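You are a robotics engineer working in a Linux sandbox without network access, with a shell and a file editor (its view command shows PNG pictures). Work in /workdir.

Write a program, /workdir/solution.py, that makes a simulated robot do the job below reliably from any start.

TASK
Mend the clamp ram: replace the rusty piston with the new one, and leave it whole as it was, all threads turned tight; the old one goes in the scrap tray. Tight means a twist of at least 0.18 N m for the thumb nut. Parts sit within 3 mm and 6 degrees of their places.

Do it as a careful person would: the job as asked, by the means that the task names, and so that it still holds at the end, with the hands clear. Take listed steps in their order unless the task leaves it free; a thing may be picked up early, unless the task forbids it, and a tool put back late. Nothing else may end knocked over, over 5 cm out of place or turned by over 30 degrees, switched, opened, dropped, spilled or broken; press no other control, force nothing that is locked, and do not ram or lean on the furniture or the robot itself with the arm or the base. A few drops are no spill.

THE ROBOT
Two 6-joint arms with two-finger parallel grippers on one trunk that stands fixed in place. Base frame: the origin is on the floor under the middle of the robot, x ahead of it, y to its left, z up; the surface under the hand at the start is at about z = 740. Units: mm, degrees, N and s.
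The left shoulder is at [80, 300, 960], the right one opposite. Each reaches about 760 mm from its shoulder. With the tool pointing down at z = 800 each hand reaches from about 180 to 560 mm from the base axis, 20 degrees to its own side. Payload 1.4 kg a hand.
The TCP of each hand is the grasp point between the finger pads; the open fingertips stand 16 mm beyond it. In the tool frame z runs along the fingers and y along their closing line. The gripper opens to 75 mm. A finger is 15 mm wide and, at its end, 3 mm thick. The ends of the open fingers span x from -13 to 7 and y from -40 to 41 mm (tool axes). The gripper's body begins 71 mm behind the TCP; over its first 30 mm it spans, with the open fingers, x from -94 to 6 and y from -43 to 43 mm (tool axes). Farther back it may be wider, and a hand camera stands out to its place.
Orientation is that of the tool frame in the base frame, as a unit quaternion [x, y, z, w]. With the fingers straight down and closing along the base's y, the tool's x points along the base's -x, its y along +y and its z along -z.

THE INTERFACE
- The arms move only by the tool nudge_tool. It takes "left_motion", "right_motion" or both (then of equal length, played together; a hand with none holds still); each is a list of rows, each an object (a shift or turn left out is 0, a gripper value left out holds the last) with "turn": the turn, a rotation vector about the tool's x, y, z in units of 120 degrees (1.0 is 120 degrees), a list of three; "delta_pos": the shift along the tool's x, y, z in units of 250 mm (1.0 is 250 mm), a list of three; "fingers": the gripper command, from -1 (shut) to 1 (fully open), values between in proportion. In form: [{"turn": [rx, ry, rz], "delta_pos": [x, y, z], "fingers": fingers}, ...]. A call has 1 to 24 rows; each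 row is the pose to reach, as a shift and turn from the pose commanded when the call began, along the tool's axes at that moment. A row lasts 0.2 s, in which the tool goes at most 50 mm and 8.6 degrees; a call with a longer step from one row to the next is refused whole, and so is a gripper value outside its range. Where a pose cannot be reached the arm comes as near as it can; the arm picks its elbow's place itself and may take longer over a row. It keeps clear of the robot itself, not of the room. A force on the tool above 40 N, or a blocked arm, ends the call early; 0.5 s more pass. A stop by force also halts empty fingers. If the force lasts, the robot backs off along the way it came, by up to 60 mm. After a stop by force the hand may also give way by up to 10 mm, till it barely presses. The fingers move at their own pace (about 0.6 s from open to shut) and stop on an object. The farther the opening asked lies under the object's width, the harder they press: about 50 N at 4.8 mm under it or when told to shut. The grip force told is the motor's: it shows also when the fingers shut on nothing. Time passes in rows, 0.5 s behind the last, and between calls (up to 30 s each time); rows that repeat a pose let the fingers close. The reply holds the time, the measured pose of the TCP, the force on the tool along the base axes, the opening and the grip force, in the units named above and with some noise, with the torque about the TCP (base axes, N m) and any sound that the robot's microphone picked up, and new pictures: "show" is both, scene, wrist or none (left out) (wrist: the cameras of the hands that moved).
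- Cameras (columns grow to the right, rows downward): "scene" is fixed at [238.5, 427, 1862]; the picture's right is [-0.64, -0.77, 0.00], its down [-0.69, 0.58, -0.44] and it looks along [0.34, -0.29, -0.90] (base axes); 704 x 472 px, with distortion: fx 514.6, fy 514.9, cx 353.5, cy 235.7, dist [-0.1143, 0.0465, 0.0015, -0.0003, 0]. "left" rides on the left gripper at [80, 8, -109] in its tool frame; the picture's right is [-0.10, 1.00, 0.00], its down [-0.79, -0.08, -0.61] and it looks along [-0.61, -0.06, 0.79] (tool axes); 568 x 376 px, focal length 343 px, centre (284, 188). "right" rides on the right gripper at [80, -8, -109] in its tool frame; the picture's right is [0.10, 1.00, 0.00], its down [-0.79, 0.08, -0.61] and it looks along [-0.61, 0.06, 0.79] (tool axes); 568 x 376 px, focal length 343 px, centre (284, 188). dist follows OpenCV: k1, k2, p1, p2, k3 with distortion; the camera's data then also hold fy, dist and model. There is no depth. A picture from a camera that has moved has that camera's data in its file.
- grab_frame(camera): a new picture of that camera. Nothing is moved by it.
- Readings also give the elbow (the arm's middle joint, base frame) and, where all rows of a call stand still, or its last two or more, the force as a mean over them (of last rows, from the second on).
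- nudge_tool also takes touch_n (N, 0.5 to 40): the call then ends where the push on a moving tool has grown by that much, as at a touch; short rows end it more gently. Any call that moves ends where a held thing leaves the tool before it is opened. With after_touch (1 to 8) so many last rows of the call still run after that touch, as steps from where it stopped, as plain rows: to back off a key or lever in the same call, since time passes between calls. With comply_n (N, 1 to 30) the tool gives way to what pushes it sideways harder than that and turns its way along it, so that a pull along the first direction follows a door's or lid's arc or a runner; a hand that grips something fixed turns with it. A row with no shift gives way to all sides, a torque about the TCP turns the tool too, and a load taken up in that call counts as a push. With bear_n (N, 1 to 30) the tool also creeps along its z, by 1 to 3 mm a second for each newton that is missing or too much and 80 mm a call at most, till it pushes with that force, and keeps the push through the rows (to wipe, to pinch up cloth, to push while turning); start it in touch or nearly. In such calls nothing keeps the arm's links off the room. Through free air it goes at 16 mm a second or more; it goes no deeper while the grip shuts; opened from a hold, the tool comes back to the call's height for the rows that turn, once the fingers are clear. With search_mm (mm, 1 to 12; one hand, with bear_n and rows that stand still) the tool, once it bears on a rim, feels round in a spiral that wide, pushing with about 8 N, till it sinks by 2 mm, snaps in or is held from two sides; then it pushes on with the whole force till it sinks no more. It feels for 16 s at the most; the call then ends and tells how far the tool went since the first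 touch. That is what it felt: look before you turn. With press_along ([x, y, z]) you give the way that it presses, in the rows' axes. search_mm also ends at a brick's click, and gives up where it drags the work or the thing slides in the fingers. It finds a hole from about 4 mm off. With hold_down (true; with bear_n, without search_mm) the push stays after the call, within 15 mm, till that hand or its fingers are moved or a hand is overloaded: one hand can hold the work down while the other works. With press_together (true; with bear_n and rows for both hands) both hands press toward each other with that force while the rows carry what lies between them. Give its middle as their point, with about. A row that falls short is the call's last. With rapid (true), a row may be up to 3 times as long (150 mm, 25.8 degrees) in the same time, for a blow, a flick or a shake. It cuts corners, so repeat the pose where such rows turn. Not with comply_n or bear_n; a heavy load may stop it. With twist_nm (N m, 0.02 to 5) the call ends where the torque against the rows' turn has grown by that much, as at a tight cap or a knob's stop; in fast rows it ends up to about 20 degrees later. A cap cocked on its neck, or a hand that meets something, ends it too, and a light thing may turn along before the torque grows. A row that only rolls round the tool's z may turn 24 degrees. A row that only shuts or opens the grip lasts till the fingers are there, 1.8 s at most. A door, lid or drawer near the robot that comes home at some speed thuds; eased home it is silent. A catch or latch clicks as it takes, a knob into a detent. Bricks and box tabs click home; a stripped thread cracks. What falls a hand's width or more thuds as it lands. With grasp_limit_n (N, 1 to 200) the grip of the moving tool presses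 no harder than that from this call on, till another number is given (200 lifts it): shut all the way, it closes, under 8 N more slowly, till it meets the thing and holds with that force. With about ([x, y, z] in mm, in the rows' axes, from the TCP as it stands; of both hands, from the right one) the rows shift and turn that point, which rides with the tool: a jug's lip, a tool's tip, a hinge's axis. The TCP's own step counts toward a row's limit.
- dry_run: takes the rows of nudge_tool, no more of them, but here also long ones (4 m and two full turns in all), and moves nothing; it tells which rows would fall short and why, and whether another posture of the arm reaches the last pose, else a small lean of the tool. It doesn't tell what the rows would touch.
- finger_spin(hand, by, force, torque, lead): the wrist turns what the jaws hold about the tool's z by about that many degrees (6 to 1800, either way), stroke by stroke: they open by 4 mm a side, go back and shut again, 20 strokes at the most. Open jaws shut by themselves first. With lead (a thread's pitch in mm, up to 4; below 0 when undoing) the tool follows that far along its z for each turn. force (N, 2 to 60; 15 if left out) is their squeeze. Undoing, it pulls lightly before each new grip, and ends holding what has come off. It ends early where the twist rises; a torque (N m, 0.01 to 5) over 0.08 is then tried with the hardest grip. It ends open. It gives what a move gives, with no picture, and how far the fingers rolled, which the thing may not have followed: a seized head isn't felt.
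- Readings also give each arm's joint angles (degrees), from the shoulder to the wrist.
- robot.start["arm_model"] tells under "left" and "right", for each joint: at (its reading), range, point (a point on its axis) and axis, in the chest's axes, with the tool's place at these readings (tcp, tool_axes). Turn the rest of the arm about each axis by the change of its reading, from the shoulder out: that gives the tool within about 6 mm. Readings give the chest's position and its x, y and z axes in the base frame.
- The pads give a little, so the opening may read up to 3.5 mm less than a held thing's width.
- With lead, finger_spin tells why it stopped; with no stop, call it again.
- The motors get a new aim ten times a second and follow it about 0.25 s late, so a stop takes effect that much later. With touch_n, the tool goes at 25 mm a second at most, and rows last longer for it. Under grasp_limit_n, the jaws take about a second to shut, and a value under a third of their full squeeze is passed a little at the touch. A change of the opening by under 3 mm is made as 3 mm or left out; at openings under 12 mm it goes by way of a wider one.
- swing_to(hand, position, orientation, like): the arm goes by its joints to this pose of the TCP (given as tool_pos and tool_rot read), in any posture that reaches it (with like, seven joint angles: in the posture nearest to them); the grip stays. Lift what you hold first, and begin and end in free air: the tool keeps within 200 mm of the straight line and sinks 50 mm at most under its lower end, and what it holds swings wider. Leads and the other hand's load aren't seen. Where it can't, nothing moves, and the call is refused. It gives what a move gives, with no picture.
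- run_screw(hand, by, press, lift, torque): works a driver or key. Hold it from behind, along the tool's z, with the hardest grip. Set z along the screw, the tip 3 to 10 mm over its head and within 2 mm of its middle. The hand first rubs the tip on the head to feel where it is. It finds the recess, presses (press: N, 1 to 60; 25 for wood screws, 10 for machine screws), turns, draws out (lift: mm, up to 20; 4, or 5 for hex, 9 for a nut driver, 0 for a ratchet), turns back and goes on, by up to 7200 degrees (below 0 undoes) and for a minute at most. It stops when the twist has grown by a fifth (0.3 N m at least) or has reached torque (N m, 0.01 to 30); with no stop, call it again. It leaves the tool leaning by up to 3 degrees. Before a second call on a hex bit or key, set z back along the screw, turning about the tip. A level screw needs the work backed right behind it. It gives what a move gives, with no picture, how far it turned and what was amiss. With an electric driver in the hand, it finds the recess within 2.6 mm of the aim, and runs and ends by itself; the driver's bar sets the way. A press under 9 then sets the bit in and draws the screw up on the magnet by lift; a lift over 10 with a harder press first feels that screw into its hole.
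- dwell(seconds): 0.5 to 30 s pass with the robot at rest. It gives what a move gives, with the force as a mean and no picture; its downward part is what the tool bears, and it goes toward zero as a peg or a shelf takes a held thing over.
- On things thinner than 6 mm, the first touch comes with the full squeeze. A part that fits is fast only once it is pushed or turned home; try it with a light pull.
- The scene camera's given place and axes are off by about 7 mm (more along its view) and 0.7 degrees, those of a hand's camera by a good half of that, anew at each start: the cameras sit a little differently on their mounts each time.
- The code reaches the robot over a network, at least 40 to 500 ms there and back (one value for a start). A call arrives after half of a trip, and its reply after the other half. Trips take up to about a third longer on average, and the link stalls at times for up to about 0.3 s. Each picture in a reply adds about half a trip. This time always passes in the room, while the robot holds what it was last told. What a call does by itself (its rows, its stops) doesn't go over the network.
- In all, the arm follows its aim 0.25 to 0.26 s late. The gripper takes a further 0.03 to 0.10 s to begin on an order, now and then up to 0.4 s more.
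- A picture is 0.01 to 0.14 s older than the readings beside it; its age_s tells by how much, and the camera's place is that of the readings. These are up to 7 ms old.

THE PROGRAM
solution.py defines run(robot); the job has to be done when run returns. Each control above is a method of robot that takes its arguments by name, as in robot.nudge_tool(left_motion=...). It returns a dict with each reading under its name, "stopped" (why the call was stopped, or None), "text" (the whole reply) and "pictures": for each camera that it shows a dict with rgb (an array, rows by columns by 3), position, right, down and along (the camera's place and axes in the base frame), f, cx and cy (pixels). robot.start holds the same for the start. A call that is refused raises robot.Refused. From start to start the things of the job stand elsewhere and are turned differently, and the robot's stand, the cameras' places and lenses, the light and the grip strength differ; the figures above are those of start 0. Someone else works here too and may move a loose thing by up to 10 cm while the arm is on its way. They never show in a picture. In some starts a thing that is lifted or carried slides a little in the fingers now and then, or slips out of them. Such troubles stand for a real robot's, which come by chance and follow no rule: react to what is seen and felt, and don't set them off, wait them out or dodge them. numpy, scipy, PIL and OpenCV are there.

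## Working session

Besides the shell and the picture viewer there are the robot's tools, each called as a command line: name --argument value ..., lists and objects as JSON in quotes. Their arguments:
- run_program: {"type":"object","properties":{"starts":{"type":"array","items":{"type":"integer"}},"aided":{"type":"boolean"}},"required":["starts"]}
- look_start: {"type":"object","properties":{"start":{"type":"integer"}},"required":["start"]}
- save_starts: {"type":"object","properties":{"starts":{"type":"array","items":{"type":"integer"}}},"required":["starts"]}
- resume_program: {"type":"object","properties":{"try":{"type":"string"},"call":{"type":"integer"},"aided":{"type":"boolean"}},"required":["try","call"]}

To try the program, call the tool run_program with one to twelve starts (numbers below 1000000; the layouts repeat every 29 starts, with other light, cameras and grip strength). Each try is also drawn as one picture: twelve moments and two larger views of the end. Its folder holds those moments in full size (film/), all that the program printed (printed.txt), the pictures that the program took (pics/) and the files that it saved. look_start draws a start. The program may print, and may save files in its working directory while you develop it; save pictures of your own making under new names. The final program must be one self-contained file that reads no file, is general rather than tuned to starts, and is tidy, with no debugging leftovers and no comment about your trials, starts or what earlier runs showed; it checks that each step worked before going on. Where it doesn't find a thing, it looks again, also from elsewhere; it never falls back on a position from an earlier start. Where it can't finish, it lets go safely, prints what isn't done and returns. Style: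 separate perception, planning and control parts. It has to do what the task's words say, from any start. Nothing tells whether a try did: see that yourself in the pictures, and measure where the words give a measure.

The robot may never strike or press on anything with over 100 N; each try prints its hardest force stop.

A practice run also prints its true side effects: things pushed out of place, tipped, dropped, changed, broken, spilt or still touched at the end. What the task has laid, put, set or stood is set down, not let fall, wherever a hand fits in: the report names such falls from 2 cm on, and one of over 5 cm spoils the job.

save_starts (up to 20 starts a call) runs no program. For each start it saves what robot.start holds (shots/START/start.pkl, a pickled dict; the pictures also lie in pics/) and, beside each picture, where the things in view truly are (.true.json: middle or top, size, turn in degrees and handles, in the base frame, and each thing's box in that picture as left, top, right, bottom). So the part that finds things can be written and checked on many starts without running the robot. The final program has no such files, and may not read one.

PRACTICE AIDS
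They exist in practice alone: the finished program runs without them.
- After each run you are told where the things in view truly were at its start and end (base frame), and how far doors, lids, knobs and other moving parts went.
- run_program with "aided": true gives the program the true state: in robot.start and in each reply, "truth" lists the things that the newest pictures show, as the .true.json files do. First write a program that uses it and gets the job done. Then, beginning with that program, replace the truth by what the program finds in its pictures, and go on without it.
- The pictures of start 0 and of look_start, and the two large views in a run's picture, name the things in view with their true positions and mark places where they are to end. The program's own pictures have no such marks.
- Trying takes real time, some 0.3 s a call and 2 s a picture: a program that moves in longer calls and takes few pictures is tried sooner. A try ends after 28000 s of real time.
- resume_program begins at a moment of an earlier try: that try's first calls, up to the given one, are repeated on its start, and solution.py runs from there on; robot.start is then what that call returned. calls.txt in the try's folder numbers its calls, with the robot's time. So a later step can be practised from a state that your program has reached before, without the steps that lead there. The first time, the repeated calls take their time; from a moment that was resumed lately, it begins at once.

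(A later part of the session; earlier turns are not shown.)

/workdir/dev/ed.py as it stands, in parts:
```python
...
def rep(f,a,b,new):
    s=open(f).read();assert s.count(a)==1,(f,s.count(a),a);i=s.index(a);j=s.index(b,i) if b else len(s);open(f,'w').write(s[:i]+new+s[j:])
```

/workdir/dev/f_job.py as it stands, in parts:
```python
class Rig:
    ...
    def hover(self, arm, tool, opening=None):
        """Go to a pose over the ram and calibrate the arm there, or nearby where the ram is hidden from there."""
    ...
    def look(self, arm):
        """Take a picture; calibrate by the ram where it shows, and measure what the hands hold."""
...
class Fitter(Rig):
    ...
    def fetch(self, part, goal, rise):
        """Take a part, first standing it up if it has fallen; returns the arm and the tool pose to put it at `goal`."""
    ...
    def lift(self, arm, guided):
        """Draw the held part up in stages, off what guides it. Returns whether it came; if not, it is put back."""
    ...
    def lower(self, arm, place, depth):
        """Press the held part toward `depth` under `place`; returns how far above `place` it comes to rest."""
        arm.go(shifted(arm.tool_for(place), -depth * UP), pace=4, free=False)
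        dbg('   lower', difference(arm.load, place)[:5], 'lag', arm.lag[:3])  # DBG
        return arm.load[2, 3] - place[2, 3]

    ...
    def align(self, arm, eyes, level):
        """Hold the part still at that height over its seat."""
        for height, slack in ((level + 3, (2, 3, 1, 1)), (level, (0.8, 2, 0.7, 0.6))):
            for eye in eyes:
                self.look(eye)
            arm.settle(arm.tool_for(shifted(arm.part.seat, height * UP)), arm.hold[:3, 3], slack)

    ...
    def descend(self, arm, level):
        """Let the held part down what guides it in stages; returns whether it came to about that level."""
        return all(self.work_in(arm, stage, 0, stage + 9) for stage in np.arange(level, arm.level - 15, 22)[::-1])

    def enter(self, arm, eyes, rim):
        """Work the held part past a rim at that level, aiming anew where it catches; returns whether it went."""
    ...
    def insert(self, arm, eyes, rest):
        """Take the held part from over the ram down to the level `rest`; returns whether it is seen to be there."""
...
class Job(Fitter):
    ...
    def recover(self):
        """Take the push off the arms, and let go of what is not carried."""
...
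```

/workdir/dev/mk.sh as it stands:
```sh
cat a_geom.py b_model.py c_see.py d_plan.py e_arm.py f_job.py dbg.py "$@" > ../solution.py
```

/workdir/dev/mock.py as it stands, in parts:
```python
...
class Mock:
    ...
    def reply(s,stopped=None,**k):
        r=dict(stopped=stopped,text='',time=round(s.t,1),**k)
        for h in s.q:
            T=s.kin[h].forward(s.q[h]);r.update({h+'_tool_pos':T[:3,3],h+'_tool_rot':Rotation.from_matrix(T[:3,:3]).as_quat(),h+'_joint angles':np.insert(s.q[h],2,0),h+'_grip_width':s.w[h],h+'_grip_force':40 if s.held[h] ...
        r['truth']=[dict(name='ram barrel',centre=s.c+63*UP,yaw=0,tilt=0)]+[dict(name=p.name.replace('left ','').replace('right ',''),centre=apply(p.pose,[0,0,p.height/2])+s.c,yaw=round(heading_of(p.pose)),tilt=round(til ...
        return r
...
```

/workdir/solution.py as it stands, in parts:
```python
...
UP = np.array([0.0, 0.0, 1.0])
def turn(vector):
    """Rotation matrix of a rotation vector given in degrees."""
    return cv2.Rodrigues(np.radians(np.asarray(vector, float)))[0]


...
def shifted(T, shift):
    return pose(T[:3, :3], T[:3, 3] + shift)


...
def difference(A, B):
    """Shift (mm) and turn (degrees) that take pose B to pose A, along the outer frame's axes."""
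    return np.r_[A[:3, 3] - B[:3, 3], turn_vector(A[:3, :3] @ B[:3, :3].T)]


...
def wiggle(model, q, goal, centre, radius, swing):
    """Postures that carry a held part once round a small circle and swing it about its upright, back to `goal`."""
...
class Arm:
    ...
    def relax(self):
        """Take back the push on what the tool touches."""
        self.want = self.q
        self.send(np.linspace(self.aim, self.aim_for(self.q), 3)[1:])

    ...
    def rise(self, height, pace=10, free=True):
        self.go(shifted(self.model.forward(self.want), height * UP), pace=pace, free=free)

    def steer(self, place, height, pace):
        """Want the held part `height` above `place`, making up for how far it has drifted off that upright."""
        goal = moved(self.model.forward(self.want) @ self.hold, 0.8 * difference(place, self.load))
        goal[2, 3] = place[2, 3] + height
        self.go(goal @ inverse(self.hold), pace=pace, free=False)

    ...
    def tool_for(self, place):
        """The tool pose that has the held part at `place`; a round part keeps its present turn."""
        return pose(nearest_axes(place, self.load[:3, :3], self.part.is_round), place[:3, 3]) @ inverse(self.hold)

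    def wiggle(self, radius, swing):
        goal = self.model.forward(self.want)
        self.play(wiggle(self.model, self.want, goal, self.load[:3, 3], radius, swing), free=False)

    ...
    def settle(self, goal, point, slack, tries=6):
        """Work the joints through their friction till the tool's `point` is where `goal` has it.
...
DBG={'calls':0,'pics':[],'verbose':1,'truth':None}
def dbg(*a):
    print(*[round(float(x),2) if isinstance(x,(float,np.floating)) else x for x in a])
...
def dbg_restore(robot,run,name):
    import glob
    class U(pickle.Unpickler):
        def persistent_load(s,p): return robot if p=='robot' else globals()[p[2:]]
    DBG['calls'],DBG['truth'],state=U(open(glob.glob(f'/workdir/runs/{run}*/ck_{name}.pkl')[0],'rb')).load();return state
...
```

```bash
cd /workdir/dev; sed -n 321,609p f_job.py
```

```text
        arm.grip(room_for(part))
        arm.rise(part.top - apply(arm.tool, PINCH)[2] + 35)

    def leave(self, arm):
        """Lower the held part till it rests on whatever is under it, and let go."""
        for _ in range(40):
            if arm.lag[2] < 7:
                arm.rise(-8, free=False)
        self.release(arm)

    def is_free(self, arm, place):
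        """Hold the part over a place, and tell whether the board there looks bare."""
        self.travel(arm, shifted(place @ inverse(arm.hold), 30 * UP))
        points = place[:3, 3] + drum(min(arm.part.radius + 8, 40), 0, 0, "none").edges(UP, 5)[0]
        share = colour_share(self.look(arm), points, self.scene.ram() + [arm.part.body], VIVID)
        dbg('   ground', share)  # DBG
        return (share or 0) < 0.15

    def set_down(self, arm, place):
        part = arm.part
        arm.settle(shifted(arm.tool_for(place), 18 * UP), arm.hold[:3, 3], (3, 4, 1.2, 3), 4)
        for depth in (10, 18, 26):
            rest = self.lower(arm, place, depth)
            if rest > 9:
                self.scene.bad_spots.append(place[:3, 3])
                raise Setback(f"the {part.name} met something")
            if rest + depth > 6:
                break
        self.release(arm)

    def park(self, part, toward=(0, 0)):
        """Put a part on a free spot of the board, on its way toward a place."""
        arm = self.pick(part)
        for place in itertools.islice(parking_places(arm.model, self.scene, part, arm.hold, toward), 0, 20, 2):
            dbg('PARK', place[:3, 3], tilt_of(place))  # DBG
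            if self.is_free(arm, place):
                self.set_down(arm, place)
                if tilt_of(place) > 5:
                    part.lose()
                else:
                    self.spot(self.look(arm), part)
                return self.locate(part)
        raise Setback(f"there is no room for the {part.name}")

    def scrap(self, part):
        """Stand the rusty piston in the scrap tray."""
        if self.holder(part):
            self.park(part)
        if not self.rust_in_tray() or part.pose is not None:
            arm, tool = self.fetch(part, shifted(self.scene.tray.pose, TRAY_FLOOR * UP), 65)
            place = tool @ arm.hold
            self.travel(arm, shifted(tool, 55 * UP))
            self.look(arm)
            self.set_down(arm, place)
            part.lose()
            if not self.rust_in_tray():
                raise Setback(f"the {part.name} is not seen in the tray")
        part.pose = shifted(self.scene.tray.pose, TRAY_FLOOR * UP)

    # ---- fitting ----

    def align(self, arm, eyes, level):
        """Hold the part still at that height over its seat."""
        for height, slack in ((level + 3, (2, 3, 1, 1)), (level, (0.8, 2, 0.7, 0.6))):
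            for eye in eyes:
                self.look(eye)
            arm.settle(arm.tool_for(shifted(arm.part.seat, height * UP)), arm.hold[:3, 3], slack)

    def work_in(self, arm, level, depth, wanted, scope=1.0):
        """Press the held part to `depth` under `level`, and wiggle it till it has come under `wanted`."""
        place = arm.tool_for(shifted(arm.part.seat, level * UP)) @ arm.hold
        self.lower(arm, place, depth)
        for radius in (1.2, 2.2, 3.2):
            if arm.level >= wanted:
                arm.steer(place, -depth, 4)
                arm.wiggle(radius * scope, 0 if arm.part.is_round else 0.7 * radius * scope)
                dbg('   wiggle', radius, difference(arm.load, place)[:5])  # DBG
        return arm.level < wanted

    def descend(self, arm, level):
        """Let the held part down what guides it in stages; returns whether it came to about that level."""
        return all(self.work_in(arm, stage, 0, stage + 9) for stage in np.arange(level, arm.level - 15, 22)[::-1])

    def enter(self, arm, eyes, rim):
        """Work the held part past a rim at that level, aiming anew where it catches; returns whether it went."""
        for scope in (1, 1.2, 1.5):
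            self.align(arm, eyes, rim + 6)
            if self.work_in(arm, rim, 11, rim - 4.5, scope):
                return True
            dbg('MISFIT', arm.part.name, rim)  # DBG
            arm.relax()
        return False

    def insert(self, arm, eyes, rest):
        """Take the held part from over the ram down to the level `rest`; returns whether it is seen to be there."""
        part, studs = arm.part, STUD_TOP - BARREL_TOP
        if not self.enter(arm, eyes, part.guided):
            return False
        if part is self.scene.head and not (self.descend(arm, studs + 9) and self.enter(arm, eyes, studs)):
            return False
        for depth in (10, 20, 35) * self.descend(arm, rest + 12):
            self.work_in(arm, rest, depth, rest + part.play - 0.5)
            arm.relax()
            for eye in eyes:
                self.look(eye)
            dbg('   INSERTED', difference(arm.load, shifted(part.seat, rest * UP))[:5])  # DBG
            if arm.level < rest + part.play:
                return part.is_over_seat(arm.load)
        return False

    def fit(self, part):
        """Put a part on the ram; a nut is left lying on its thread."""
        rest = THREAD_LENGTH if part in self.scene.nuts else 0
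        self.locate(part)
        if part.seated and part.level < rest + part.play:
            return
        arm, tool = self.fetch(part, part.seat, part.guided + 20)
        self.hover(arm, shifted(tool, (part.guided + 20) * UP))
        eyes = [arm] + (self.watchers(arm) if part.guided > 30 else [])
        if not self.insert(arm, eyes, rest):
            self.park(part)
            raise Setback(f"the {part.name} did not go in")
        self.release(arm)
        self.jolt()
        part.sit(rest)
        level = self.level_of(self.look(eyes[-1]), part, rest)
        if level is None or level > rest + part.play:
            part.lose()
            raise Setback(f"the {part.name} is not seen in its place")

    # ---- turning the nuts ----

    def reach_nut(self, nut, way):
        """Put open fingers round a nut; returns the arm and the tool poses of a stroke (`way` 1 undoes it)."""
        plan = best_strokes(self.models, self.scene, nut)
        if not plan:
            raise Setback(f"no hand can turn the {nut.name}")
        arm, tools = self.use(plan[0]), plan[1][::way]
        middle, level = len(tools) // 2, nut.level
        self.hover(arm, shifted(tools[middle], (level + 30) * UP), nut.width + 14)
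        self.reach_down(arm, shifted(tools[middle], level * UP))
        self.look(arm)
        arm.settle(shifted(tools[middle], level * UP), PINCH, (1.5, 2, 1.2, 3), 4)
        arm.sweep(tools[middle::-1], level, nut.width + 11)
        return arm, tools

    def stroke(self, arm, nut, tools, way):
        """Grip the nut, turn it through the tool poses, let go and turn back."""
        rise = way * PITCH * (len(tools) - 1) / 36
        level = np.clip(nut.level + rise / 2, 0, THREAD_LENGTH) - (way < 0)
        arm.sweep(tools, level, 0)
        arm.check_grip(nut)
        arm.idle_twists.append(-way * arm.torque[2])
        nut.sit(nut.level + rise)
        arm.sweep(tools[::-1], level, nut.width + 11)

    def unscrew(self, nut):
        arm, tools = self.reach_nut(nut, 1)
        nut.sit(min(nut.level, THREAD_LENGTH - 0.8))
        while nut.level < THREAD_LENGTH + 0.4:
            self.stroke(arm, nut, tools, 1)
        nut.sit(THREAD_LENGTH)
        self.jolt()

    def run_down(self, nut):
        """Turn a nut down till it just meets the head; one nut drawn tight alone would tip the head."""
        arm, tools = self.reach_nut(nut, -1)
        for _ in range(22):
            steps = int((nut.level - 0.2) / PITCH * 36)
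            if steps < 7:
                return
            self.stroke(arm, nut, tools[:steps + 1], -1)
            if 0.5 < nut.level < 3:
                level = self.level_of(self.look(arm), nut, nut.level)
                if level is not None:
                    nut.sit(level)
        raise Setback(f"the {nut.name} does not go down its thread")

    def tighten(self, nut):
        """Turn a nut in small steps till the wrist feels it tight; returns how far the hand turned."""
        arm, tools = self.reach_nut(nut, -1)
        twists, total = [], 0
        for _ in range(4):
            arm.grip(0)
            arm.check_grip(nut)
            start, angle = inverse(nut.seat) @ arm.tool, 0
            while angle < 10 * len(tools) - 25 and not is_tight(twists):
                angle += 12 if not twists or max(twists[-3:]) < 0.15 else 6
                arm.go(nut.seat @ pose(turn([0, 0, -angle])) @ start, free=False)
                twists.append(arm.torque[2] - np.median(arm.idle_twists))
            total += angle
            dbg('   twists', total, np.array(twists))  # DBG
            arm.relax()
            self.jolt()
            if is_tight(twists):
                arm.grip(nut.width + 11)
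                nut.sit()
                return total
            arm.sweep(tools[angle // 10::-1], -0.5, nut.width + 11)
        raise Setback(f"the {nut.name} does not get tight")


def is_tight(twists):
    """Whether these twists (N m, beyond the wrist's own friction) show a nut that is amply tight."""
    twists = np.array(twists)
    return (twists > 0.5).any() or (twists > 0.38).sum() >= 2 or (twists > 0.29).sum() >= 10


class Job(Fitter):
    """The steps of the repair, each tried again after a setback."""

    upset = False

    def steps(self):
        scene = self.scene
        steps = [("find the ram", self.find_ram), ("find the scrap tray", self.find_tray),
                 ("find the new piston", functools.partial(self.locate, scene.new))]
        steps += [(f"take off the {part.name}", functools.partial(self.take_off, part))
                  for part in (scene.pad, *scene.nuts, scene.head)]
        steps += [("put the rusty piston in the scrap tray", functools.partial(self.scrap, scene.old))]
        steps += [(f"fit the {part.name}", functools.partial(self.fit, part)) for part in (scene.new, scene.head)]
        for nut in scene.nuts:
            steps += [(f"fit the {nut.name}", functools.partial(self.fit, nut)),
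                      (f"run down the {nut.name}", functools.partial(self.run_down, nut))]
        return steps + [("tighten the thumb nuts", self.tighten_nuts),
                        ("fit the rubber pad", functools.partial(self.fit, scene.pad)),
                        ("check the ram", self.inspect)]

    def take_off(self, part):
        self.locate(part)
        if part.seated and part in self.scene.nuts:
            self.unscrew(part)
        if self.holder(part) or length(part.pose[:2, 3]) < 100:
            self.park(part)

    def tighten_nuts(self):
        """Tighten the nuts by turns, till one is found still tight."""
        for count, nut in enumerate(self.scene.nuts[::-1] * 3):
            if self.tighten(nut) < 60 and count >= 2:
                return

    def inspect(self):
        unseen = [self.scene.head, *self.scene.nuts, self.scene.pad]
        for picture in self.ram_views():
            levels = [self.level_of(picture, part) for part in unseen]
            unseen = [part for part, level in zip(unseen, levels) if level is None or level > part.play]
            if not unseen:
                return
        raise Setback(f"the {unseen[0].name} is not seen in its place")

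    def recover(self):
        """Take the push off the arms, and let go of what is not carried."""
        for hand in self.in_the_way:
            arm = self.arms[hand]
            arm.restart()
            if not arm.part and arm.squeeze > 5:
                arm.grip(arm.opening + 14)
        self.upset = False

    def attempt(self, step, tries=7):
        """Do a step, and again after each setback; returns whether it got done."""
        for _ in range(tries):
            try:
                if self.upset:
                    self.recover()
                step()
                return True
            except Setback as setback:
                print("Setback:", setback)
                self.upset = True
        return False

    def put_away(self):
        """Set down what is still held, if need be right under the hand, and take the hands clear."""
        for arm in self.arms.values():
            self.attempt(lambda: arm.part and self.park(arm.part), 2)
            self.attempt(lambda: arm.part and self.leave(arm), 2)
        self.attempt(self.make_room, 3)

    def do(self):
        steps = self.steps()
        while steps and self.attempt(steps[0][1]):
            dbg('DONE', steps[0][0], self.arms['left'].reply['time'], self.arms['right'].reply['time'])  # DBG
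            steps.pop(0)
            dbg_checkpoint(str(len(steps)), self)  # DBG
        self.put_away()
        print("Not done: " + "; ".join(name for name, _ in steps) if steps else "The ram is mended.")
```

```bash
cd /workdir; grep -av "sag\|settle" runs/027_start67/printed.txt | cut -c1-200 | sed -n 1,140p
```

```text
PICK right thumb nut left -0.23 8.0 tilt 0.0
[366]   fit ram 0.71 528 [0.34 0.25 0.27 0.07 0.08 0.09]
   sight left [-1.32 -0.29 -0.57  0.04 -0.22  0.26]
[366]   fit right thumb nut 0.98 97 [ 1.36  0.2   1.57  0.66  0.64 10.  ]
      true right thumb nut [ 72. 131.   8.] -78.0 0 mine [ 71.8 130.5   8.7] -105.24 0.0
[368]   fit ram 0.82 76 [0.68 0.54 1.06 0.64 0.49 0.37]
   sight left [ 0.48 -1.44 -1.78  0.42  0.6   0.06]
[368]   fit right thumb nut 0.99 100 [ 0.46  0.1   0.62  0.58  0.55 10.  ]
      true right thumb nut [ 72. 131.   8.] -78.0 0 mine [ 72.3 130.7   8. ] -105.23 0.0
[371]   fit right thumb nut 0.99 99 [0.45 0.1  0.51 0.58 0.52 9.99]
      true right thumb nut [ 72. 131.   8.] -78.0 0 mine [ 71.6 130.4   8.5] -105.24 0.0
   lift lag [-3.07 -0.09 -6.76  0.01  0.93  0.1 ] drift [-3.44  0.05  6.71  0.02  0.93  0.02]
[377]   fit right thumb nut 0.99 59 [0.48 0.13 0.69 0.64 0.69 1.02]
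   hold change True [-0.3  -0.04  0.38 -0.18  0.06  0.03]
      true right thumb nut [ 68. 131.  15.] -78.0 1 mine [ 68.2 130.3  15.4] -90.11 0.96
[379]   fit ram 0.69 115 [0.19 0.24 0.42 0.12 0.12 0.2 ]
   sight left [ 0.29  0.38 -0.83 -0.04 -0.32  0.14]
[379]   fit right thumb nut 0.67 35 [0.43 0.15 0.64 0.64 0.77 1.03]
   hold change True [-0.37  1.07 -0.41 -0.09 -0.02  0.  ]
      true right thumb nut [  3. -42. 161.] -150.0 6 mine [  2.5 -42.5 161.1] -164.45 1.17
[381]   fit ram 0.66 237 [0.22 0.32 0.36 0.09 0.1  0.11]
   sight left [-0.4  -0.3   0.13 -0.15 -0.26 -0.2 ]
[381]   fit right thumb nut 0.64 36 [0.41 0.15 0.62 0.65 0.83 1.05]
   hold change True [-0.05  0.37  0.29 -0.38 -0.08 -0.01]
      true right thumb nut [ -1.  64. 167.] -150.0 5 mine [ -1.6  64.9 166.8] -165.39 0.35
[383]   fit ram 0.7 117 [0.18 0.23 0.41 0.12 0.12 0.2 ]
   sight left [-0.24  0.08 -0.93  0.03 -0.11  0.1 ]
[383]   fit right thumb nut 0.68 41 [0.4  0.15 0.59 0.65 0.85 1.07]
   hold change True [-0.01 -0.1   0.03 -0.53 -0.15 -0.  ]
      true right thumb nut [  2. -43. 160.] -150.0 6 mine [  0.8 -43.  159.3] -164.99 1.64
[385]   fit ram 0.71 108 [0.15 0.2  0.34 0.11 0.11 0.19]
   sight left [-0.27  0.16 -0.35  0.01 -0.03  0.02]
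[385]   fit right thumb nut 0.83 48 [0.45 0.14 0.6  0.64 0.78 1.09]
   hold change True [ 0.06 -0.27 -0.14 -1.03 -0.27 -0.  ]
      true right thumb nut [  3. -44. 144.] -150.0 4 mine [  2.3 -44.4 143.9] -165.08 0.99
   lower [-0.59  0.19 -1.14 -0.1  -0.84] lag [-0.86  0.21 10.08]
   wiggle 1.2 [-1.06 -1.12 -1.31  0.16  0.02]
   wiggle 2.2 [-0.52 -0.01 -1.62  0.03  0.29]
   wiggle 3.2 [-0.26  0.08 -1.26  0.06 -0.07]
TRIAL old [2.2 0.  0. ] -1 -1.3 13.4
   lift lag [-1.5   1.19 -1.29  0.14  0.13  0.02] drift [-0.4   0.43 12.71  0.08 -0.07  0.01]
   lift lag [-1.03  1.09 -0.64  0.23  0.33  0.04] drift [ 0.28 -0.07 13.36  0.11  0.17  0.01]
[397]   fit ram 0.69 106 [0.16 0.2  0.38 0.12 0.12 0.19]
   sight left [ 0.2   0.29 -0.21  0.07 -0.06 -0.12]
[397]   fit right thumb nut 0.89 51 [0.45 0.14 0.6  0.61 0.66 1.1 ]
   hold change True [ 0.08 -0.25 -0.09 -0.96 -0.28 -0.  ]
      true right thumb nut [  3. -44. 149.] -150.0 3 mine [  1.5 -43.8 148.1] -165.16 0.69
[400]   fit ram 0.68 104 [0.17 0.19 0.37 0.12 0.12 0.2 ]
   sight left [-0.02 -0.2  -0.25 -0.11  0.   -0.02]
[400]   fit right thumb nut 0.88 51 [0.44 0.14 0.6  0.59 0.59 1.12]
   hold change True [ 0.05 -0.22 -0.12 -0.47 -0.14 -0.01]
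      true right thumb nut [  3. -45. 147.] -150.0 2 mine [  2.4 -45.4 146. ] -165.36 0.8
   lower [ 0.74 -0.73 -1.41 -0.21 -0.57] lag [ 0.62 -0.46  6.58]
   wiggle 1.5 [-0.97 -0.52 -0.03]
   wiggle 2.5 [-2.43  0.55 -1.63]
   wiggle 3.5 [-2.31  0.12 -1.6 ]
TRIAL light4 [2.2 0.  0. ] -1 -3.0 13.5
   lift lag [-1.31  0.99 -4.04  0.25  0.65  0.06] drift [-0.64  0.63  9.85 -0.07 -0.14  0.02]
   lift lag [-1.04  0.8  -6.51  0.23  0.57  0.07] drift [ 0.26  0.37  7.54 -0.12 -0.31  0.04]
[413]   fit ram 0.77 112 [0.15 0.18 0.34 0.11 0.11 0.18]
   sight left [-0.29 -0.9  -0.45 -0.24 -0.   -0.19]
[413]   fit right thumb nut 0.85 50 [0.46 0.14 0.61 0.58 0.59 1.14]
   hold change True [ 0.   -0.1  -0.04 -0.29 -0.05 -0.  ]
      true right thumb nut [  1. -44. 140.] -150.0 1 mine [ -0.  -44.4 139.4] -165.47 0.25
[418]   fit ram 0.77 111 [0.16 0.19 0.36 0.12 0.12 0.2 ]
   sight left [ 0.04  0.24 -0.76  0.07  0.03 -0.01]
[418]   fit right thumb nut 0.88 53 [0.45 0.14 0.6  0.57 0.57 1.16]
   hold change True [ 0.01 -0.14 -0.09 -0.21 -0.05 -0.  ]
      true right thumb nut [  3. -44. 143.] -150.0 1 mine [  1.8 -44.1 142. ] -165.5 0.43
   lower [ 1.77 -0.24 -1.89 -0.23 -1.06] lag [1.65 0.36 6.36]
   search None ['stopped', 'text', 'time', 'the left tool went since the first touch', 'truth', 'pictures'] 0.1 | right_joint angles: [-14.6, -3.0, 0.0, 99.1, 72.6, 89.4, -4.9] | right_elbow: [66.1, -
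TRIAL builtin [2.2 0.  0. ] -1 -1.5 20.7
   lift lag [-1.18 -0.66 -1.52  0.1   0.22 -0.05] drift [-0.62  0.19 12.71  0.08  0.15  0.01]
   lift lag [-1.44 -0.95 -1.16  0.21  0.21 -0.06] drift [-0.18  0.41 12.82  0.13  0.04  0.06]
[431]   fit ram 0.73 110 [0.17 0.19 0.38 0.12 0.12 0.21]
   sight left [-0.08  0.13  0.06  0.04 -0.02  0.08]
[431]   fit right thumb nut 1.0 59 [0.4  0.13 0.55 0.56 0.56 1.17]
   hold change True [ 0.03 -0.16 -0.09 -0.27 -0.01 -0.03]
      true right thumb nut [  5. -44. 149.] -150.0 5 mine [  4.2 -44.9 147.2] -164.77 4.95
[434]   fit ram 0.76 110 [0.17 0.2  0.37 0.14 0.12 0.22]
   sight left [-0.33  0.21 -0.08 -0.21  0.09 -0.06]
[434]   fit right thumb nut 0.95 56 [0.4  0.14 0.55 0.56 0.55 1.19]
   hold change True [ 0.   -0.08 -0.07 -0.05  0.08 -0.  ]
      true right thumb nut [  2. -41. 145.] -150.0 1 mine [  0.8 -41.8 144. ] -164.83 0.94
   lower [ 1.69 -1.22 -2.15 -0.52 -1.  ] lag [ 1.29 -0.94  8.61]
   wiggle 1.2 [ 1.61 -1.41 -2.36  0.09 -0.4 ]
   wiggle 2.2 [ 1.31 -1.91 -1.95 -0.12 -0.38]
   wiggle 3.2 [ 0.33 -0.5  -2.25 -0.08 -0.14]
TRIAL old [1.1  1.91 0.  ] -1 -2.2 13.9
   lift lag [-0.71  0.34 -4.14  0.34  0.72  0.06] drift [-0.74  0.39  9.56 -0.01 -0.08 -0.03]
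   lift lag [-0.9   0.74 -4.51  0.46  0.81  0.06] drift [-0.53  0.43  9.55  0.03 -0.1  -0.03]
[450]   fit ram 0.74 107 [0.17 0.2  0.39 0.13 0.12 0.2 ]
   sight left [ 0.18 -0.28 -0.12 -0.01 -0.07 -0.11]
[450]   fit right thumb nut 0.92 55 [0.39 0.13 0.54 0.55 0.54 1.21]
   hold change True [-0.02 -0.06 -0.06 -0.1   0.03 -0.  ]
      true right thumb nut [  2. -42. 146.] -150.0 1 mine [  1.2 -42.9 144.4] -164.99 0.32
[451]   fit ram 0.72 104 [0.16 0.2  0.41 0.12 0.12 0.19]
   sight left [-0.01 -0.03 -0.04  0.1  -0.03 -0.04]
[451]   fit right thumb nut 0.92 55 [0.39 0.13 0.54 0.55 0.54 1.22]
   hold change True [ 0.   -0.07 -0.06 -0.08  0.01 -0.  ]
      true right thumb nut [  2. -42. 146.] -150.0 1 mine [  1.3 -42.9 144.4] -165.0 0.34
   lower [ 2.94 -1.12 -1.69 -0.69 -1.17] lag [ 2.64 -0.55  6.52]
   wiggle 1.5 [0.04 0.65 1.85]
   wiggle 2.5 [ 1.24 -0.9  -0.08]
   wiggle 3.5 [ 0.07 -1.7  -0.15]
TRIAL light4 [1.1  1.91 0.  ] -1 -1.8 13.3
   lift lag [ 0.41  0.46 -1.15  0.22 -0.02  0.05] drift [-0.97  1.03 12.77 -0.04 -0.48  0.01]
   lift lag [ 0.14  0.58 -1.59  0.13  0.07  0.1 ] drift [-0.51  0.33 12.46 -0.27 -0.5   0.02]
[467]   fit ram 0.72 112 [0.17 0.19 0.4  0.11 0.12 0.2 ]
   sight left [ 0.07  0.27 -0.19  0.06  0.02  0.01]
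[467]   fit right thumb nut 0.9 53 [0.37 0.14 0.52 0.54 0.53 1.24]
   hold change True [ 0.01 -0.02 -0.03 -0.02  0.07 -0.  ]
      true right thumb nut [  4. -44. 150.] -150.0 2 mine [  2.6 -44.7 148.4] -165.02 1.29
[470]   fit ram 0.74 106 [0.17 0.2  0.38 0.13 0.12 0.21]
   sight left [-0.32 -0.33 -0.46  0.03 -0.03 -0.05]
[470]   fit right thumb nut 0.95 57 [0.38 0.13 0.53 0.54 0.53 1.26]
   hold change True [-0.03 -0.04 -0.02 -0.08  0.02 -0.  ]
      true right thumb nut [  1. -42. 147.] -150.0 1 mine [ -0.6 -42.4 145.6] -164.96 0.29
   lower [ 2.58 -1.39 -1.81 -0.51 -1.25] lag [ 1.83 -1.86  6.42]
   search None ['stopped', 'text', 'time', 'the left tool went since the first touch', 'truth', 'pictures'] 0.1 | right_joint angles: [-14.6, -3.0, 0.0, 99.1, 72.6, 89.4, -4.9] | right_elbow: [66.1, -
TRIAL builtin [1.1  1.91 0.  ] -1 -1.6 20.7
   lift lag [ 0.59 -0.88 -0.66 -0.13 -0.22 -0.05] drift [ 0.83 -0.69 13.59 -0.16 -0.27 -0.02]
   lift lag [ 0.65 -0.78  0.85 -0.19 -0.35 -0.06] drift [ 0.16 -0.28 14.71 -0.08 -0.17 -0.03]
[480]   fit ram 0.67 104 [0.2  0.19 0.42 0.13 0.14 0.23]
   sight left [ 0.89  1.24  0.22 -0.05 -0.11  0.13]
[480]   fit right thumb nut 0.98 57 [0.36 0.13 0.5  0.54 0.53 1.27]
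   hold change True [ 0.02 -0.03 -0.01 -0.12 -0.01 -0.01]
      true right thumb nut [  5. -44. 150.] -149.0 6 mine [  4.  -45.  148.8] -164.42 5.32
[483]   fit ram 0.76 109 [0.17 0.19 0.37 0.12 0.12 0.21]
   sight left [-0.46 -1.23  0.3  -0.13 -0.14 -0.14]
[483]   fit right thumb nut 0.87 52 [0.36 0.14 0.51 0.54 0.54 1.29]
   hold change True [ 0.01 -0.03 -0.03  0.02  0.06 -0.  ]
      true right thumb nut [ -1. -42. 148.] -149.0 1 mine [ -1.8 -42.8 145.9] -164.28 0.86
   lower [ 2.94 -0.78 -2.24 -0.42 -0.71] lag [ 2.34 -1.21  8.57]
   wiggle 1.2 [ 2.39 -1.77 -2.35 -0.08 -0.74]
   wiggle 2.2 [ 2.04 -1.48 -2.36 -0.21 -0.67]
   wiggle 3.2 [ 0.24 -0.63 -2.68 -0.19 -0.07]
TRIAL old [-1.1   1.91  0.  ] -1 -2.7 13.4
   lift lag [ 0.53 -1.53 -2.59 -0.28  0.36  0.01] drift [-0.1   0.24 11.44  0.06 -0.06 -0.02]
   lift lag [ 0.53 -1.36 -2.56 -0.21  0.34  0.  ] drift [-0.02  0.2  11.44  0.06 -0.08 -0.02]
```

```bash
cd /workdir; for r in runs/026_start*; do echo $r; grep -a "MISFIT\|DONE\|Setback\|wiggle" $r/printed.txt | cut -c1-130; done | head -150
```

```text
runs/026_start63
DONE find the ram 50.2 30.9
DONE find the scrap tray 54.3 60.8
DONE find the new piston 69.2 64.5
DONE take off the rubber pad 103.0 64.5
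DONE take off the left thumb nut 214.1 64.5
DONE take off the right thumb nut 329.8 64.5
DONE take off the ram head 365.5 64.5
DONE put the rusty piston in the scrap tray 368.5 411.6
DONE fit the new piston 472.1 440.2
DONE fit the ram head 539.9 512.9
DONE fit the left thumb nut 596.4 546.2
DONE run down the left thumb nut 674.7 546.2
DONE fit the right thumb nut 720.5 546.2
DONE run down the right thumb nut 809.0 546.2
DONE tighten the thumb nuts 948.6 546.2
Setback: the rubber pad is not seen in its place
DONE fit the rubber pad 1007.0 546.2
DONE check the ram 1011.8 546.2
runs/026_start67
DONE find the ram 46.5 28.4
DONE find the scrap tray 51.1 60.9
DONE find the new piston 74.6 69.4
DONE take off the rubber pad 102.6 69.4
DONE take off the left thumb nut 218.9 69.4
DONE take off the right thumb nut 335.8 69.4
DONE take off the ram head 370.5 69.4
DONE put the rusty piston in the scrap tray 373.8 431.4
DONE fit the new piston 488.2 466.4
Setback: the ram head slipped out of the fingers
DONE fit the ram head 572.5 545.0
DONE fit the left thumb nut 626.6 578.3
DONE run down the left thumb nut 709.0 578.3
   wiggle 1.2 [ 1.49 -2.67 -2.03  0.03 -0.37]
   wiggle 2.2 [ 1.96 -1.02 -1.99 -0.09 -0.37]
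   wiggle 3.2 [ 1.56 -1.17 -1.6  -0.41 -0.52]
MISFIT right thumb nut 16.2
   wiggle 1.2 [ 1.8  -0.62 -1.99  0.16 -0.77]
   wiggle 2.2 [ 1.88 -0.13 -2.18 -0.17 -0.58]
   wiggle 3.2 [ 0.83 -0.3  -2.21 -0.14  0.01]
MISFIT right thumb nut 16.2
DONE fit the right thumb nut 785.3 578.3
DONE run down the right thumb nut 880.2 578.3
DONE tighten the thumb nuts 953.2 578.3
DONE fit the rubber pad 989.6 578.3
DONE check the ram 992.0 578.3
runs/026_start71
DONE find the ram 46.0 29.1
DONE find the scrap tray 50.0 55.6
DONE find the new piston 64.5 59.4
DONE take off the rubber pad 106.3 59.4
Setback: the left thumb nut slipped out of the fingers
DONE take off the left thumb nut 230.0 59.4
DONE take off the right thumb nut 242.7 357.2
Setback: there is no room for the ram head
Setback: there is no room for the ram head
Setback: there is no room for the ram head
Setback: there is no room for the ram head
Setback: there is no room for the ram head
Setback: there is no room for the ram head
Setback: there is no room for the ram head
Setback: there is no room for the ram head
Setback: there is no room for the ram head
Setback: there is no room for the ram head
Setback: there is no room for the ram head
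Setback: there is no room for the ram head
Setback: there is no room for the ram head
Setback: there is no room for the ram head
runs/026_start87
DONE find the ram 47.7 29.2
DONE find the scrap tray 52.4 60.5
DONE find the new piston 71.9 66.2
DONE take off the rubber pad 100.0 66.2
DONE take off the left thumb nut 218.5 66.2
DONE take off the right thumb nut 338.2 66.2
Setback: the ram head slipped out of the fingers
DONE take off the ram head 371.5 66.2
DONE put the rusty piston in the scrap tray 375.0 426.3
DONE fit the new piston 487.6 464.5
DONE fit the ram head 546.5 522.0
Setback: the left thumb nut is not where it was
DONE fit the left thumb nut 621.2 553.0
DONE run down the left thumb nut 696.3 553.0
   wiggle 1.2 [ 1.54 -2.28 -2.09 -0.3  -0.66]
   wiggle 2.2 [ 1.66 -0.92 -2.49 -0.25 -0.21]
   wiggle 3.2 [ 1.55 -0.37 -2.33 -0.25 -0.43]
MISFIT right thumb nut 16.2
   wiggle 1.2 [ 1.46 -1.17 -2.57 -0.29 -0.6 ]
   wiggle 2.2 [ 0.88  0.04 -2.6  -0.25  0.04]
   wiggle 3.2 [ 1.21  0.6  -2.4   0.16 -0.22]
MISFIT right thumb nut 16.2
   wiggle 1.2 [ 1.42 -1.5  -2.51 -0.24 -0.71]
   wiggle 2.2 [-1.25 -2.54 -5.87 -0.28  0.12]
DONE fit the right thumb nut 786.9 553.0
DONE run down the right thumb nut 873.6 553.0
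DONE tighten the thumb nuts 972.3 553.0
DONE fit the rubber pad 1010.2 553.0
DONE check the ram 1012.8 553.0
```

```bash
cd /workdir; grep -a "TRIAL\|lower\|wiggle" runs/027_start67/printed.txt | cut -c1-110 | sed -n 36,80p; for r in runs/026_start{63,67,87}; do echo $r; awk '/DONE fit the ram head/{f=1} /DONE run down the right/{f=0} f' $r/printed.txt | grep -a "true.*nut\|lower\|wiggle\|DONE\|INSERTED" | grep -a -B2 -A1 "lower" | cut -c1-130; done
```

```text
TRIAL builtin [-1.1   1.91  0.  ] -1 -2.2 20.2
   lower [ 1.82 -0.88 -5.59 -0.33 -0.65] lag [ 1.6  -0.79  5.17]
TRIAL old [-2.2  0.   0. ] 1 -5.6 2.0
   lower [ 1.   -0.72 -6.37 -0.27 -0.21] lag [ 1.1  -0.16  1.63]
TRIAL light4 [-2.2  0.   0. ] 0 -6.4 1.9
   lower [ 1.02 -0.8  -5.31 -0.2  -0.29] lag [ 0.91 -0.81  2.69]
TRIAL builtin [-2.2  0.   0. ] 0 -5.3 1.7
   lower [-0.61  0.88 -8.53  0.2  -0.28] lag [-0.51  0.78  2.47]
TRIAL old [-1.1  -1.91  0.  ] 1 -8.5 1.8
   lower [ 0.13  0.26 -6.81  0.14 -0.24] lag [0.14 0.26 1.5 ]
TRIAL light4 [-1.1  -1.91  0.  ] 0 -6.8 1.8
   lower [ 0.31  0.47 -8.65 -0.04 -0.23] lag [ 0.42  0.75 -0.32]
TRIAL builtin [-1.1  -1.91  0.  ] 0 -8.7 1.8
   lower [ 1.22 -0.48 -2.69 -0.25 -1.11] lag [1.31 0.86 8.59]
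   wiggle 1.2 [ 0.77 -1.66 -2.67 -0.08 -0.23]
   wiggle 2.2 [ 0.79 -0.81 -2.74 -0.14 -0.35]
   wiggle 3.2 [ 0.45  0.06 -2.6  -0.09 -0.12]
TRIAL old [ 1.1  -1.91  0.  ] -1 -2.6 13.3
   lower [ 1.16 -0.76 -2.35 -0.27 -0.67] lag [ 0.91 -0.75  5.41]
   wiggle 1.5 [-1.08  0.82 -0.94]
   wiggle 2.5 [-1.95  0.83 -5.42]
TRIAL light4 [ 1.1  -1.91  0.  ] 2 -7.8 9.6
   lower [ 0.56 -1.01 -2.08 -0.06 -0.48] lag [0.9  0.22 5.93]
TRIAL builtin [ 1.1  -1.91  0.  ] -1 -1.7 19.6
runs/026_start63
      true left thumb nut [ -3.  44. 156.] -146.0 1 mine [ -3.   44.2 154.5] -30.11 0.51
      true left thumb nut [  1.  43. 146.] -146.0 1 mine [  0.4  43.5 145.2] -30.05 0.45
   lower [ -0.38   0.54 -11.39  -0.18   0.16] lag [-0.33  0.6  -0.39]
   lower [-0.36  0.43 -1.83 -0.35  0.21] lag [-0.32  0.5   8.19]
      true left thumb nut [  0.  45. 125.] -146.0 0 mine [ -0.3  45.5 124.4] -30.04 0.18
--
      true right thumb nut [  3. -42. 157.] -175.0 0 mine [  2.2 -42.3 158.1] -150.09 0.33
      true right thumb nut [  0. -44. 143.] -176.0 1 mine [ -0.4 -44.3 143.7] -150.03 0.31
   lower [-0.73 -0.51 -9.81  0.04  0.05] lag [-0.04  0.24  1.2 ]
   lower [-0.65 -0.66 -0.11  0.03 -0.05] lag [-0.11 -0.04  9.9 ]
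      true right thumb nut [  0. -45. 125.] -175.0 0 mine [ -0.4 -45.4 125.6] -150.11 0.33
runs/026_start67
      true left thumb nut [ -1.  41. 158.] 151.0 1 mine [ -1.3  41.8 157.3] -14.79 0.67
      true left thumb nut [  1.  44. 145.] 151.0 1 mine [  1.2  44.6 144.9] -14.51 0.12
   lower [ 1.26  0.9  -6.94 -0.03 -0.34] lag [ 0.55 -0.2   3.87]
   lower [ 0.28  0.45 -1.1   0.02 -0.52] lag [-0.04  0.22  8.49]
      true left thumb nut [  0.  45. 125.] 151.0 0 mine [ -0.   45.3 124.9] -14.53 0.75
--
      true right thumb nut [  2. -43. 150.] -151.0 3 mine [  0.8 -43.6 149.5] -165.24 2.31
      true right thumb nut [  0. -44. 147.] -151.0 1 mine [ -0.7 -44.4 146.1] -165.36 0.57
   lower [ 2.2  -1.19 -1.92 -0.35 -1.  ] lag [ 1.67 -1.    9.45]
   wiggle 1.2 [ 1.49 -2.67 -2.03  0.03 -0.37]
--
      true right thumb nut [  2. -45. 136.] -151.0 1 mine [  1.5 -45.3 134.4] -165.41 0.61
      true right thumb nut [  1. -44. 144.] -151.0 0 mine [  0.3 -44.7 142.9] -165.43 0.6
   lower [ 2.21  0.28 -2.2  -0.51 -0.78] lag [ 1.13 -1.27  9.05]
   wiggle 1.2 [ 1.8  -0.62 -1.99  0.16 -0.77]
--
      true right thumb nut [  3. -44. 135.] -150.0 0 mine [  1.7 -45.2 133.9] -165.11 0.02
      true right thumb nut [  1. -45. 145.] -150.0 0 mine [ -0.5 -45.2 142.9] -165.14 0.32
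   lower [-0.49 -0.19 -8.35  0.03  0.02] lag [-0.48 -0.08  2.46]
   lower [-1.19 -0.12 -2.27 -0.12 -0.3 ] lag [-1.34 -0.06  7.72]
      true right thumb nut [  0. -45. 125.] -150.0 0 mine [ -0.8 -45.6 124.1] -165.19 0.72
runs/026_start87
      true left thumb nut [ -1.  43. 158.] 75.0 0 mine [ -0.3  43.2 158.2] -15.02 0.38
      true left thumb nut [  0.  44. 146.] 75.0 1 mine [  0.8  44.6 145.3] -14.99 0.35
   lower [ 0.66  0.78 -9.08 -0.07  0.01] lag [0.66 0.61 2.45]
   lower [ 0.61  0.76 -0.63 -0.12 -0.13] lag [0.43 0.72 8.83]
      true left thumb nut [  0.  45. 125.] 75.0 0 mine [  0.2  46.1 124.8] -15.04 0.24
--
      true right thumb nut [  2. -43. 156.] 71.0 0 mine [  0.6 -44.4 154.5] 179.58 6.36
      true right thumb nut [  1. -43. 144.] 71.0 6 mine [ -0.6 -44.4 142.5] 179.6 0.29
   lower [ 2.05 -1.07 -2.37 -0.34 -0.72] lag [ 1.93 -1.    9.01]
   wiggle 1.2 [ 1.54 -2.28 -2.09 -0.3  -0.66]
--
      true right thumb nut [  3. -43. 136.] 71.0 6 mine [  1.9 -45.  133.7] 179.65 0.61
      true right thumb nut [  1. -43. 144.] 71.0 6 mine [ -0.  -44.5 142.2] 179.71 0.42
   lower [ 3.11  0.41 -2.68 -0.27 -0.78] lag [ 2.02 -0.99  8.26]
   wiggle 1.2 [ 1.46 -1.17 -2.57 -0.29 -0.6 ]
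--
      true right thumb nut [  2. -42. 136.] 71.0 7 mine [  1.2 -44.5 133.4] 179.73 0.89
      true right thumb nut [  1. -43. 148.] 71.0 6 mine [  0.3 -45.1 145. ] 179.9 0.23
   lower [ 2.15 -0.88 -2.52 -0.23 -0.51] lag [ 2.04 -0.86  9.  ]
   wiggle 1.2 [ 1.42 -1.5  -2.51 -0.24 -0.71]
   wiggle 2.2 [-1.25 -2.54 -5.87 -0.28  0.12]
   lower [-0.9  -2.4  -2.12 -0.53 -0.07] lag [-0.91 -2.15  7.82]
      true right thumb nut [  0. -45. 126.] 71.0 5 mine [ -0.7 -47.6 123.6] -179.94 0.38
```

```bash
cd /workdir/dev; cat > /tmp/e.py <<'EOF'
from ed import *
rep('f_job.py','    def align(self, arm, eyes, level):','    def descend(self','''    def align(self, arm, eyes, place):
        """Hold the part still at a place."""
        for height, slack in ((3, (2, 3, 1, 1)), (0, (0.8, 2, 0.7, 0.6))):
            for eye in eyes:
                self.look(eye)
            arm.settle(arm.tool_for(shifted(place, height * UP)), arm.hold[:3, 3], slack)

    def work_in(self, arm, level, depth, wanted):
        """Press the held part to `depth` under `level`, and wiggle it till it has come under `wanted`."""
        place = arm.tool_for(shifted(arm.part.seat, level * UP)) @ arm.hold
        self.lower(arm, place, depth)
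        for radius in (1.3, 2.3, 3.3):
            if arm.level >= wanted:
                arm.steer(place, -depth, 4)
                arm.wiggle(radius, 0 if arm.part.is_round else 0.7 * radius)
                dbg('   wiggle', radius, difference(arm.load, place)[:5])  # DBG
        return arm.level < wanted

''')
rep('f_job.py','    def enter(self, arm, eyes, rim):','    def insert(self','''    def enter(self, arm, eyes, rim):
        """Work the held part past a rim at that level; returns whether it went.

        Where it catches, it is aimed anew: against the way it drifted in sinking, and then round about.
        """
        drift = np.zeros(3)
        for size, bearing in ((0, 0), (0, 0), (1.7, 180), (1.7, 60), (1.7, 300), (2.6, 120), (2.6, 240), (2.6, 0)):
            place = shifted(arm.part.seat, turn([0, 0, bearing]) @ [size, 0, rim] - drift)
            self.align(arm, eyes, shifted(place, 6 * UP))
            if self.lower(arm, place, 11) < -4.5:
                return True
            drift = 0.7 * difference(arm.load, place)[:3] * [1, 1, 0]
            if self.work_in(arm, rim, 7, rim - 4.5):
                return True
            dbg('MISFIT', arm.part.name, rim)  # DBG
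            arm.relax()
        return False

''')
EOF
python3 /tmp/e.py; cat ed.py; grep -n "def align" -A48 f_job.py | head -70
cat > x7.py <<'EOF'
def exp(robot):
    job=dbg_restore(robot,'026_start67','5');DBG['verbose']=0
    for a in job.arms.values(): a.idle_twists=[.05]
    part=job.scene.nuts[1];rim=part.guided;seat=part.seat.copy()
    arm,tool=job.fetch(part,part.seat,rim+20);job.hover(arm,shifted(tool,(rim+20)*UP))
    for off in ((0,0,0),(1.5,0,0),(0,1.5,0),(0,0,0),(-1.5,-1.5,0),(1.5,1.5,0),(-3,0,0),(0,0,0)):
        part.seat=shifted(seat,off);t=arm.reply['time']
        try: res=job.enter(arm,[arm],rim)
        except Setback as e: res=str(e);job.recover()
        print('TRIAL',off,res,round(arm.level-rim,1),round(arm.reply['time']-t,1))
        if not arm.part: return
        arm.relax();job.lift(arm,8);arm.rise(10)
EOF
sh mk.sh x0.py x7.py; python3 -c "import ast;ast.parse(open('../solution.py').read())"
```

```text
def sub(f,a,b):
    s=open(f).read();assert s.count(a)==1,(f,s.count(a),a);open(f,'w').write(s.replace(a,b))
def rep(f,a,b,new):
    s=open(f).read();assert s.count(a)==1,(f,s.count(a),a);i=s.index(a);j=s.index(b,i) if b else len(s);open(f,'w').write(s[:i]+new+s[j:])
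382:    def align(self, arm, eyes, level):
383-        """Hold the part still at that height over its seat."""
384-        for height, slack in ((level + 3, (2, 3, 1, 1)), (level, (0.8, 2, 0.7, 0.6))):
385-            for eye in eyes:
386-                self.look(eye)
387-            arm.settle(arm.tool_for(shifted(arm.part.seat, height * UP)), arm.hold[:3, 3], slack)
388-
389-    def work_in(self, arm, level, depth, wanted, scope=1.0):
390-        """Press the held part to `depth` under `level`, and wiggle it till it has come under `wanted`."""
391-        place = arm.tool_for(shifted(arm.part.seat, level * UP)) @ arm.hold
392-        self.lower(arm, place, depth)
393-        for radius in (1.2, 2.2, 3.2):
394-            if arm.level >= wanted:
395-                arm.steer(place, -depth, 4)
396-                arm.wiggle(radius * scope, 0 if arm.part.is_round else 0.7 * radius * scope)
397-                dbg('   wiggle', radius, difference(arm.load, place)[:5])  # DBG
398-        return arm.level < wanted
399-
400-    def descend(self, arm, level):
401-        """Let the held part down what guides it in stages; returns whether it came to about that level."""
402-        return all(self.work_in(arm, stage, 0, stage + 9) for stage in np.arange(level, arm.level - 15, 22)[::-1])
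403-
404-    def enter(self, arm, eyes, rim):
405-        """Work the held part past a rim at that level, aiming anew where it catches; returns whether it went."""
406-        for scope in (1, 1.2, 1.5):
407-            self.align(arm, eyes, rim + 6)
408-            if self.work_in(arm, rim, 11, rim - 4.5, scope):
409-                return True
410-            dbg('MISFIT', arm.part.name, rim)  # DBG
411-            arm.relax()
412-        return False
413-
414-    def insert(self, arm, eyes, rest):
415-        """Take the held part from over the ram down to the level `rest`; returns whether it is seen to be there."""
416-        part, studs = arm.part, STUD_TOP - BARREL_TOP
417-        if not self.enter(arm, eyes, part.guided):
418-            return False
419-        if part is self.scene.head and not (self.descend(arm, studs + 9) and self.enter(arm, eyes, studs)):
420-            return False
421-        for depth in (10, 20, 35) * self.descend(arm, rest + 12):
422-            self.work_in(arm, rest, depth, rest + part.play - 0.5)
423-            arm.relax()
424-            for eye in eyes:
425-                self.look(eye)
426-            dbg('   INSERTED', difference(arm.load, shifted(part.seat, rest * UP))[:5])  # DBG
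427-            if arm.level < rest + part.play:
428-                return part.is_over_seat(arm.load)
429-        return False
430-Traceback (most recent call last):
  File "/tmp/e.py", line 1, in <module>
    from ed import *
ModuleNotFoundError: No module named 'ed'
```

resume_program --try "026_start67" --call 364 --aided true

```text
start 67: the program ran to its end; ended at 879 s after 147 calls; force stops 0; side effects: ram nut2 is still touched; picture: runs/028_start67/film.png
truly, at the start (base frame, mm): new piston middle [634.0, 366.0, 816.0], turned -108.0 degrees; ram head middle [485.0, 160.0, 852.0], turned -90.0 degrees; rubber pad middle [485.0, 160.0, 908.0], turned -90.0 degrees; thumb nut middle [485.0, 205.0, 871.0], turned -90.0 degrees; thumb nut middle [485.0, 115.0, 871.0], turned -90.0 degrees; ram scrap top [535.0, -140.0, 756.0], turned -90.0 degrees; ram barrel middle [485.0, 160.0, 815.0], turned -90.0 degrees; scrap tray middle [535.0, -140.0, 767.0], turned -90.0 degrees; ram kit board middle [555.0, 160.0, 752.0], turned -90.0 degrees
truly, at the end (base frame, mm): new piston middle [486.0, 160.0, 846.0], turned -123.0 degrees; ram head middle [486.0, 159.0, 852.0], turned -90.0 degrees; rubber pad middle [476.0, 310.0, 764.0], turned -75.0 degrees; thumb nut middle [485.0, 205.0, 872.0], turned -145.0 degrees; thumb nut middle [485.0, 115.0, 912.0], turned -151.0 degrees; rusty piston middle [540.0, -136.0, 820.0], turned -120.0 degrees; ram scrap top [535.0, -140.0, 756.0], turned -90.0 degrees; ram barrel middle [485.0, 160.0, 815.0], turned -90.0 degrees; ram kit board middle [555.0, 160.0, 752.0], turned -90.0 degrees; scrap tray middle [535.0, -140.0, 767.0], turned -90.0 degrees
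     settle [ 0.1  -0.19  0.96 -0.12 -0.34  0.13]
   lower [  1.97  -1.   -11.17  -0.22  -0.53] lag [ 1.76 -0.93 -0.19]
TRIAL (-3, 0, 0) True -11.2 4.6
   lift lag [-1.63  0.5  -2.38  0.1   0.32  0.3 ] drift [-1.84  0.59 11.51  0.18  0.45  0.3 ]
   lift lag [-2.71  1.1  -4.14  0.3   0.53  0.36] drift [-1.59  0.85 13.72  0.24  0.33  0.23]
         sag [ 0.06 -0.97  0.03 -0.31  0.06  0.02]
         sag [ 0.05 -0.95 -0.02 -0.2   0.05  0.07]
[496]   fit ram 0.73 113 [0.18 0.25 0.4  0.1  0.13 0.21]
   sight left [ 0.38  0.11 -0.17 -0.01  0.    0.09]
[496]   fit right thumb nut 0.96 49 [0.37 0.12 0.54 0.55 0.55 1.32]
   hold change True [-0.03  0.06  0.07  0.07  0.11  0.01]
      true right thumb nut [ -1. -44. 149.] -151.0 0 mine [ -1.8 -45.1 148.5] -164.68 0.43
      settle [ 1.76  0.14 -3.65  0.03  0.42  0.  ]
         sag [ 0.13 -0.34  0.28 -0.4   0.06  0.09]
      settle [-0.58  1.39 -7.24  0.29  0.92  0.01]
         sag [ 0.09 -0.14  0.71 -0.51  0.    0.06]
      settle [-1.17  1.26 -4.66  0.07  0.68 -0.03]
         sag [ 0.09 -0.16  0.72 -0.51 -0.    0.07]
      settle [-0.67  0.92  0.37 -0.2   0.14 -0.03]
[500]   fit ram 0.71 122 [0.14 0.22 0.34 0.1  0.11 0.18]
   sight left [ 0.03 -0.31  0.69  0.   -0.18 -0.06]
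[500]   fit right thumb nut 0.97 55 [0.36 0.12 0.52 0.55 0.54 1.33]
   hold change True [-0.03  0.01 -0.    0.04  0.1   0.01]
      true right thumb nut [  2. -45. 146.] -151.0 0 mine [  0.8 -45.8 144.7] -164.65 0.25
      settle [-0.83  0.74 -2.81 -0.21  0.12 -0.  ]
         sag [ 0.09 -0.6   1.29 -1.01  0.01  0.07]
      settle [ 0.09  0.25  1.4  -0.58 -0.68 -0.03]
         sag [ 0.1  -0.68  1.2  -0.84  0.01  0.05]
      settle [-0.48  0.53  1.55 -0.51 -0.53 -0.05]
         sag [ 0.11 -0.84  1.12 -0.78  0.03  0.08]
      settle [ 0.51  0.21  2.46 -0.55 -0.71 -0.02]
         sag [ 0.11 -0.95  1.07 -0.77 -0.01  0.07]
      settle [ 0.56 -0.12  1.8  -0.61 -0.63 -0.03]
         sag [ 0.07 -1.25  1.13 -0.94  0.02  0.06]
      settle [ 1.33 -0.28  1.99 -0.64 -0.85 -0.04]
         sag [ 0.16 -1.02  0.75 -0.41  0.02  0.07]
      settle [-1.36  0.29 -0.94 -0.22  0.06 -0.1 ]
   lower [ 0.15 -0.38 -5.12 -0.2  -0.45] lag [-0.29 -0.97  5.85]
TRIAL (0, 0, 0) True -5.1 10.3
   lift lag [-1.12  0.3  -2.04  0.1   0.27 -0.01] drift [-1.21  0.69 11.87  0.19  0.25  0.01]
   lift lag [-0.25 -0.14  1.17 -0.22  0.08 -0.21] drift [ 0.39 -1.07 19.26 -0.28 -0.16 -0.24]
         sag [ 0.18 -0.99  0.83 -0.55  0.18  0.19]
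         sag [ 0.16 -0.91  0.54 -0.54  0.18  0.23]
```

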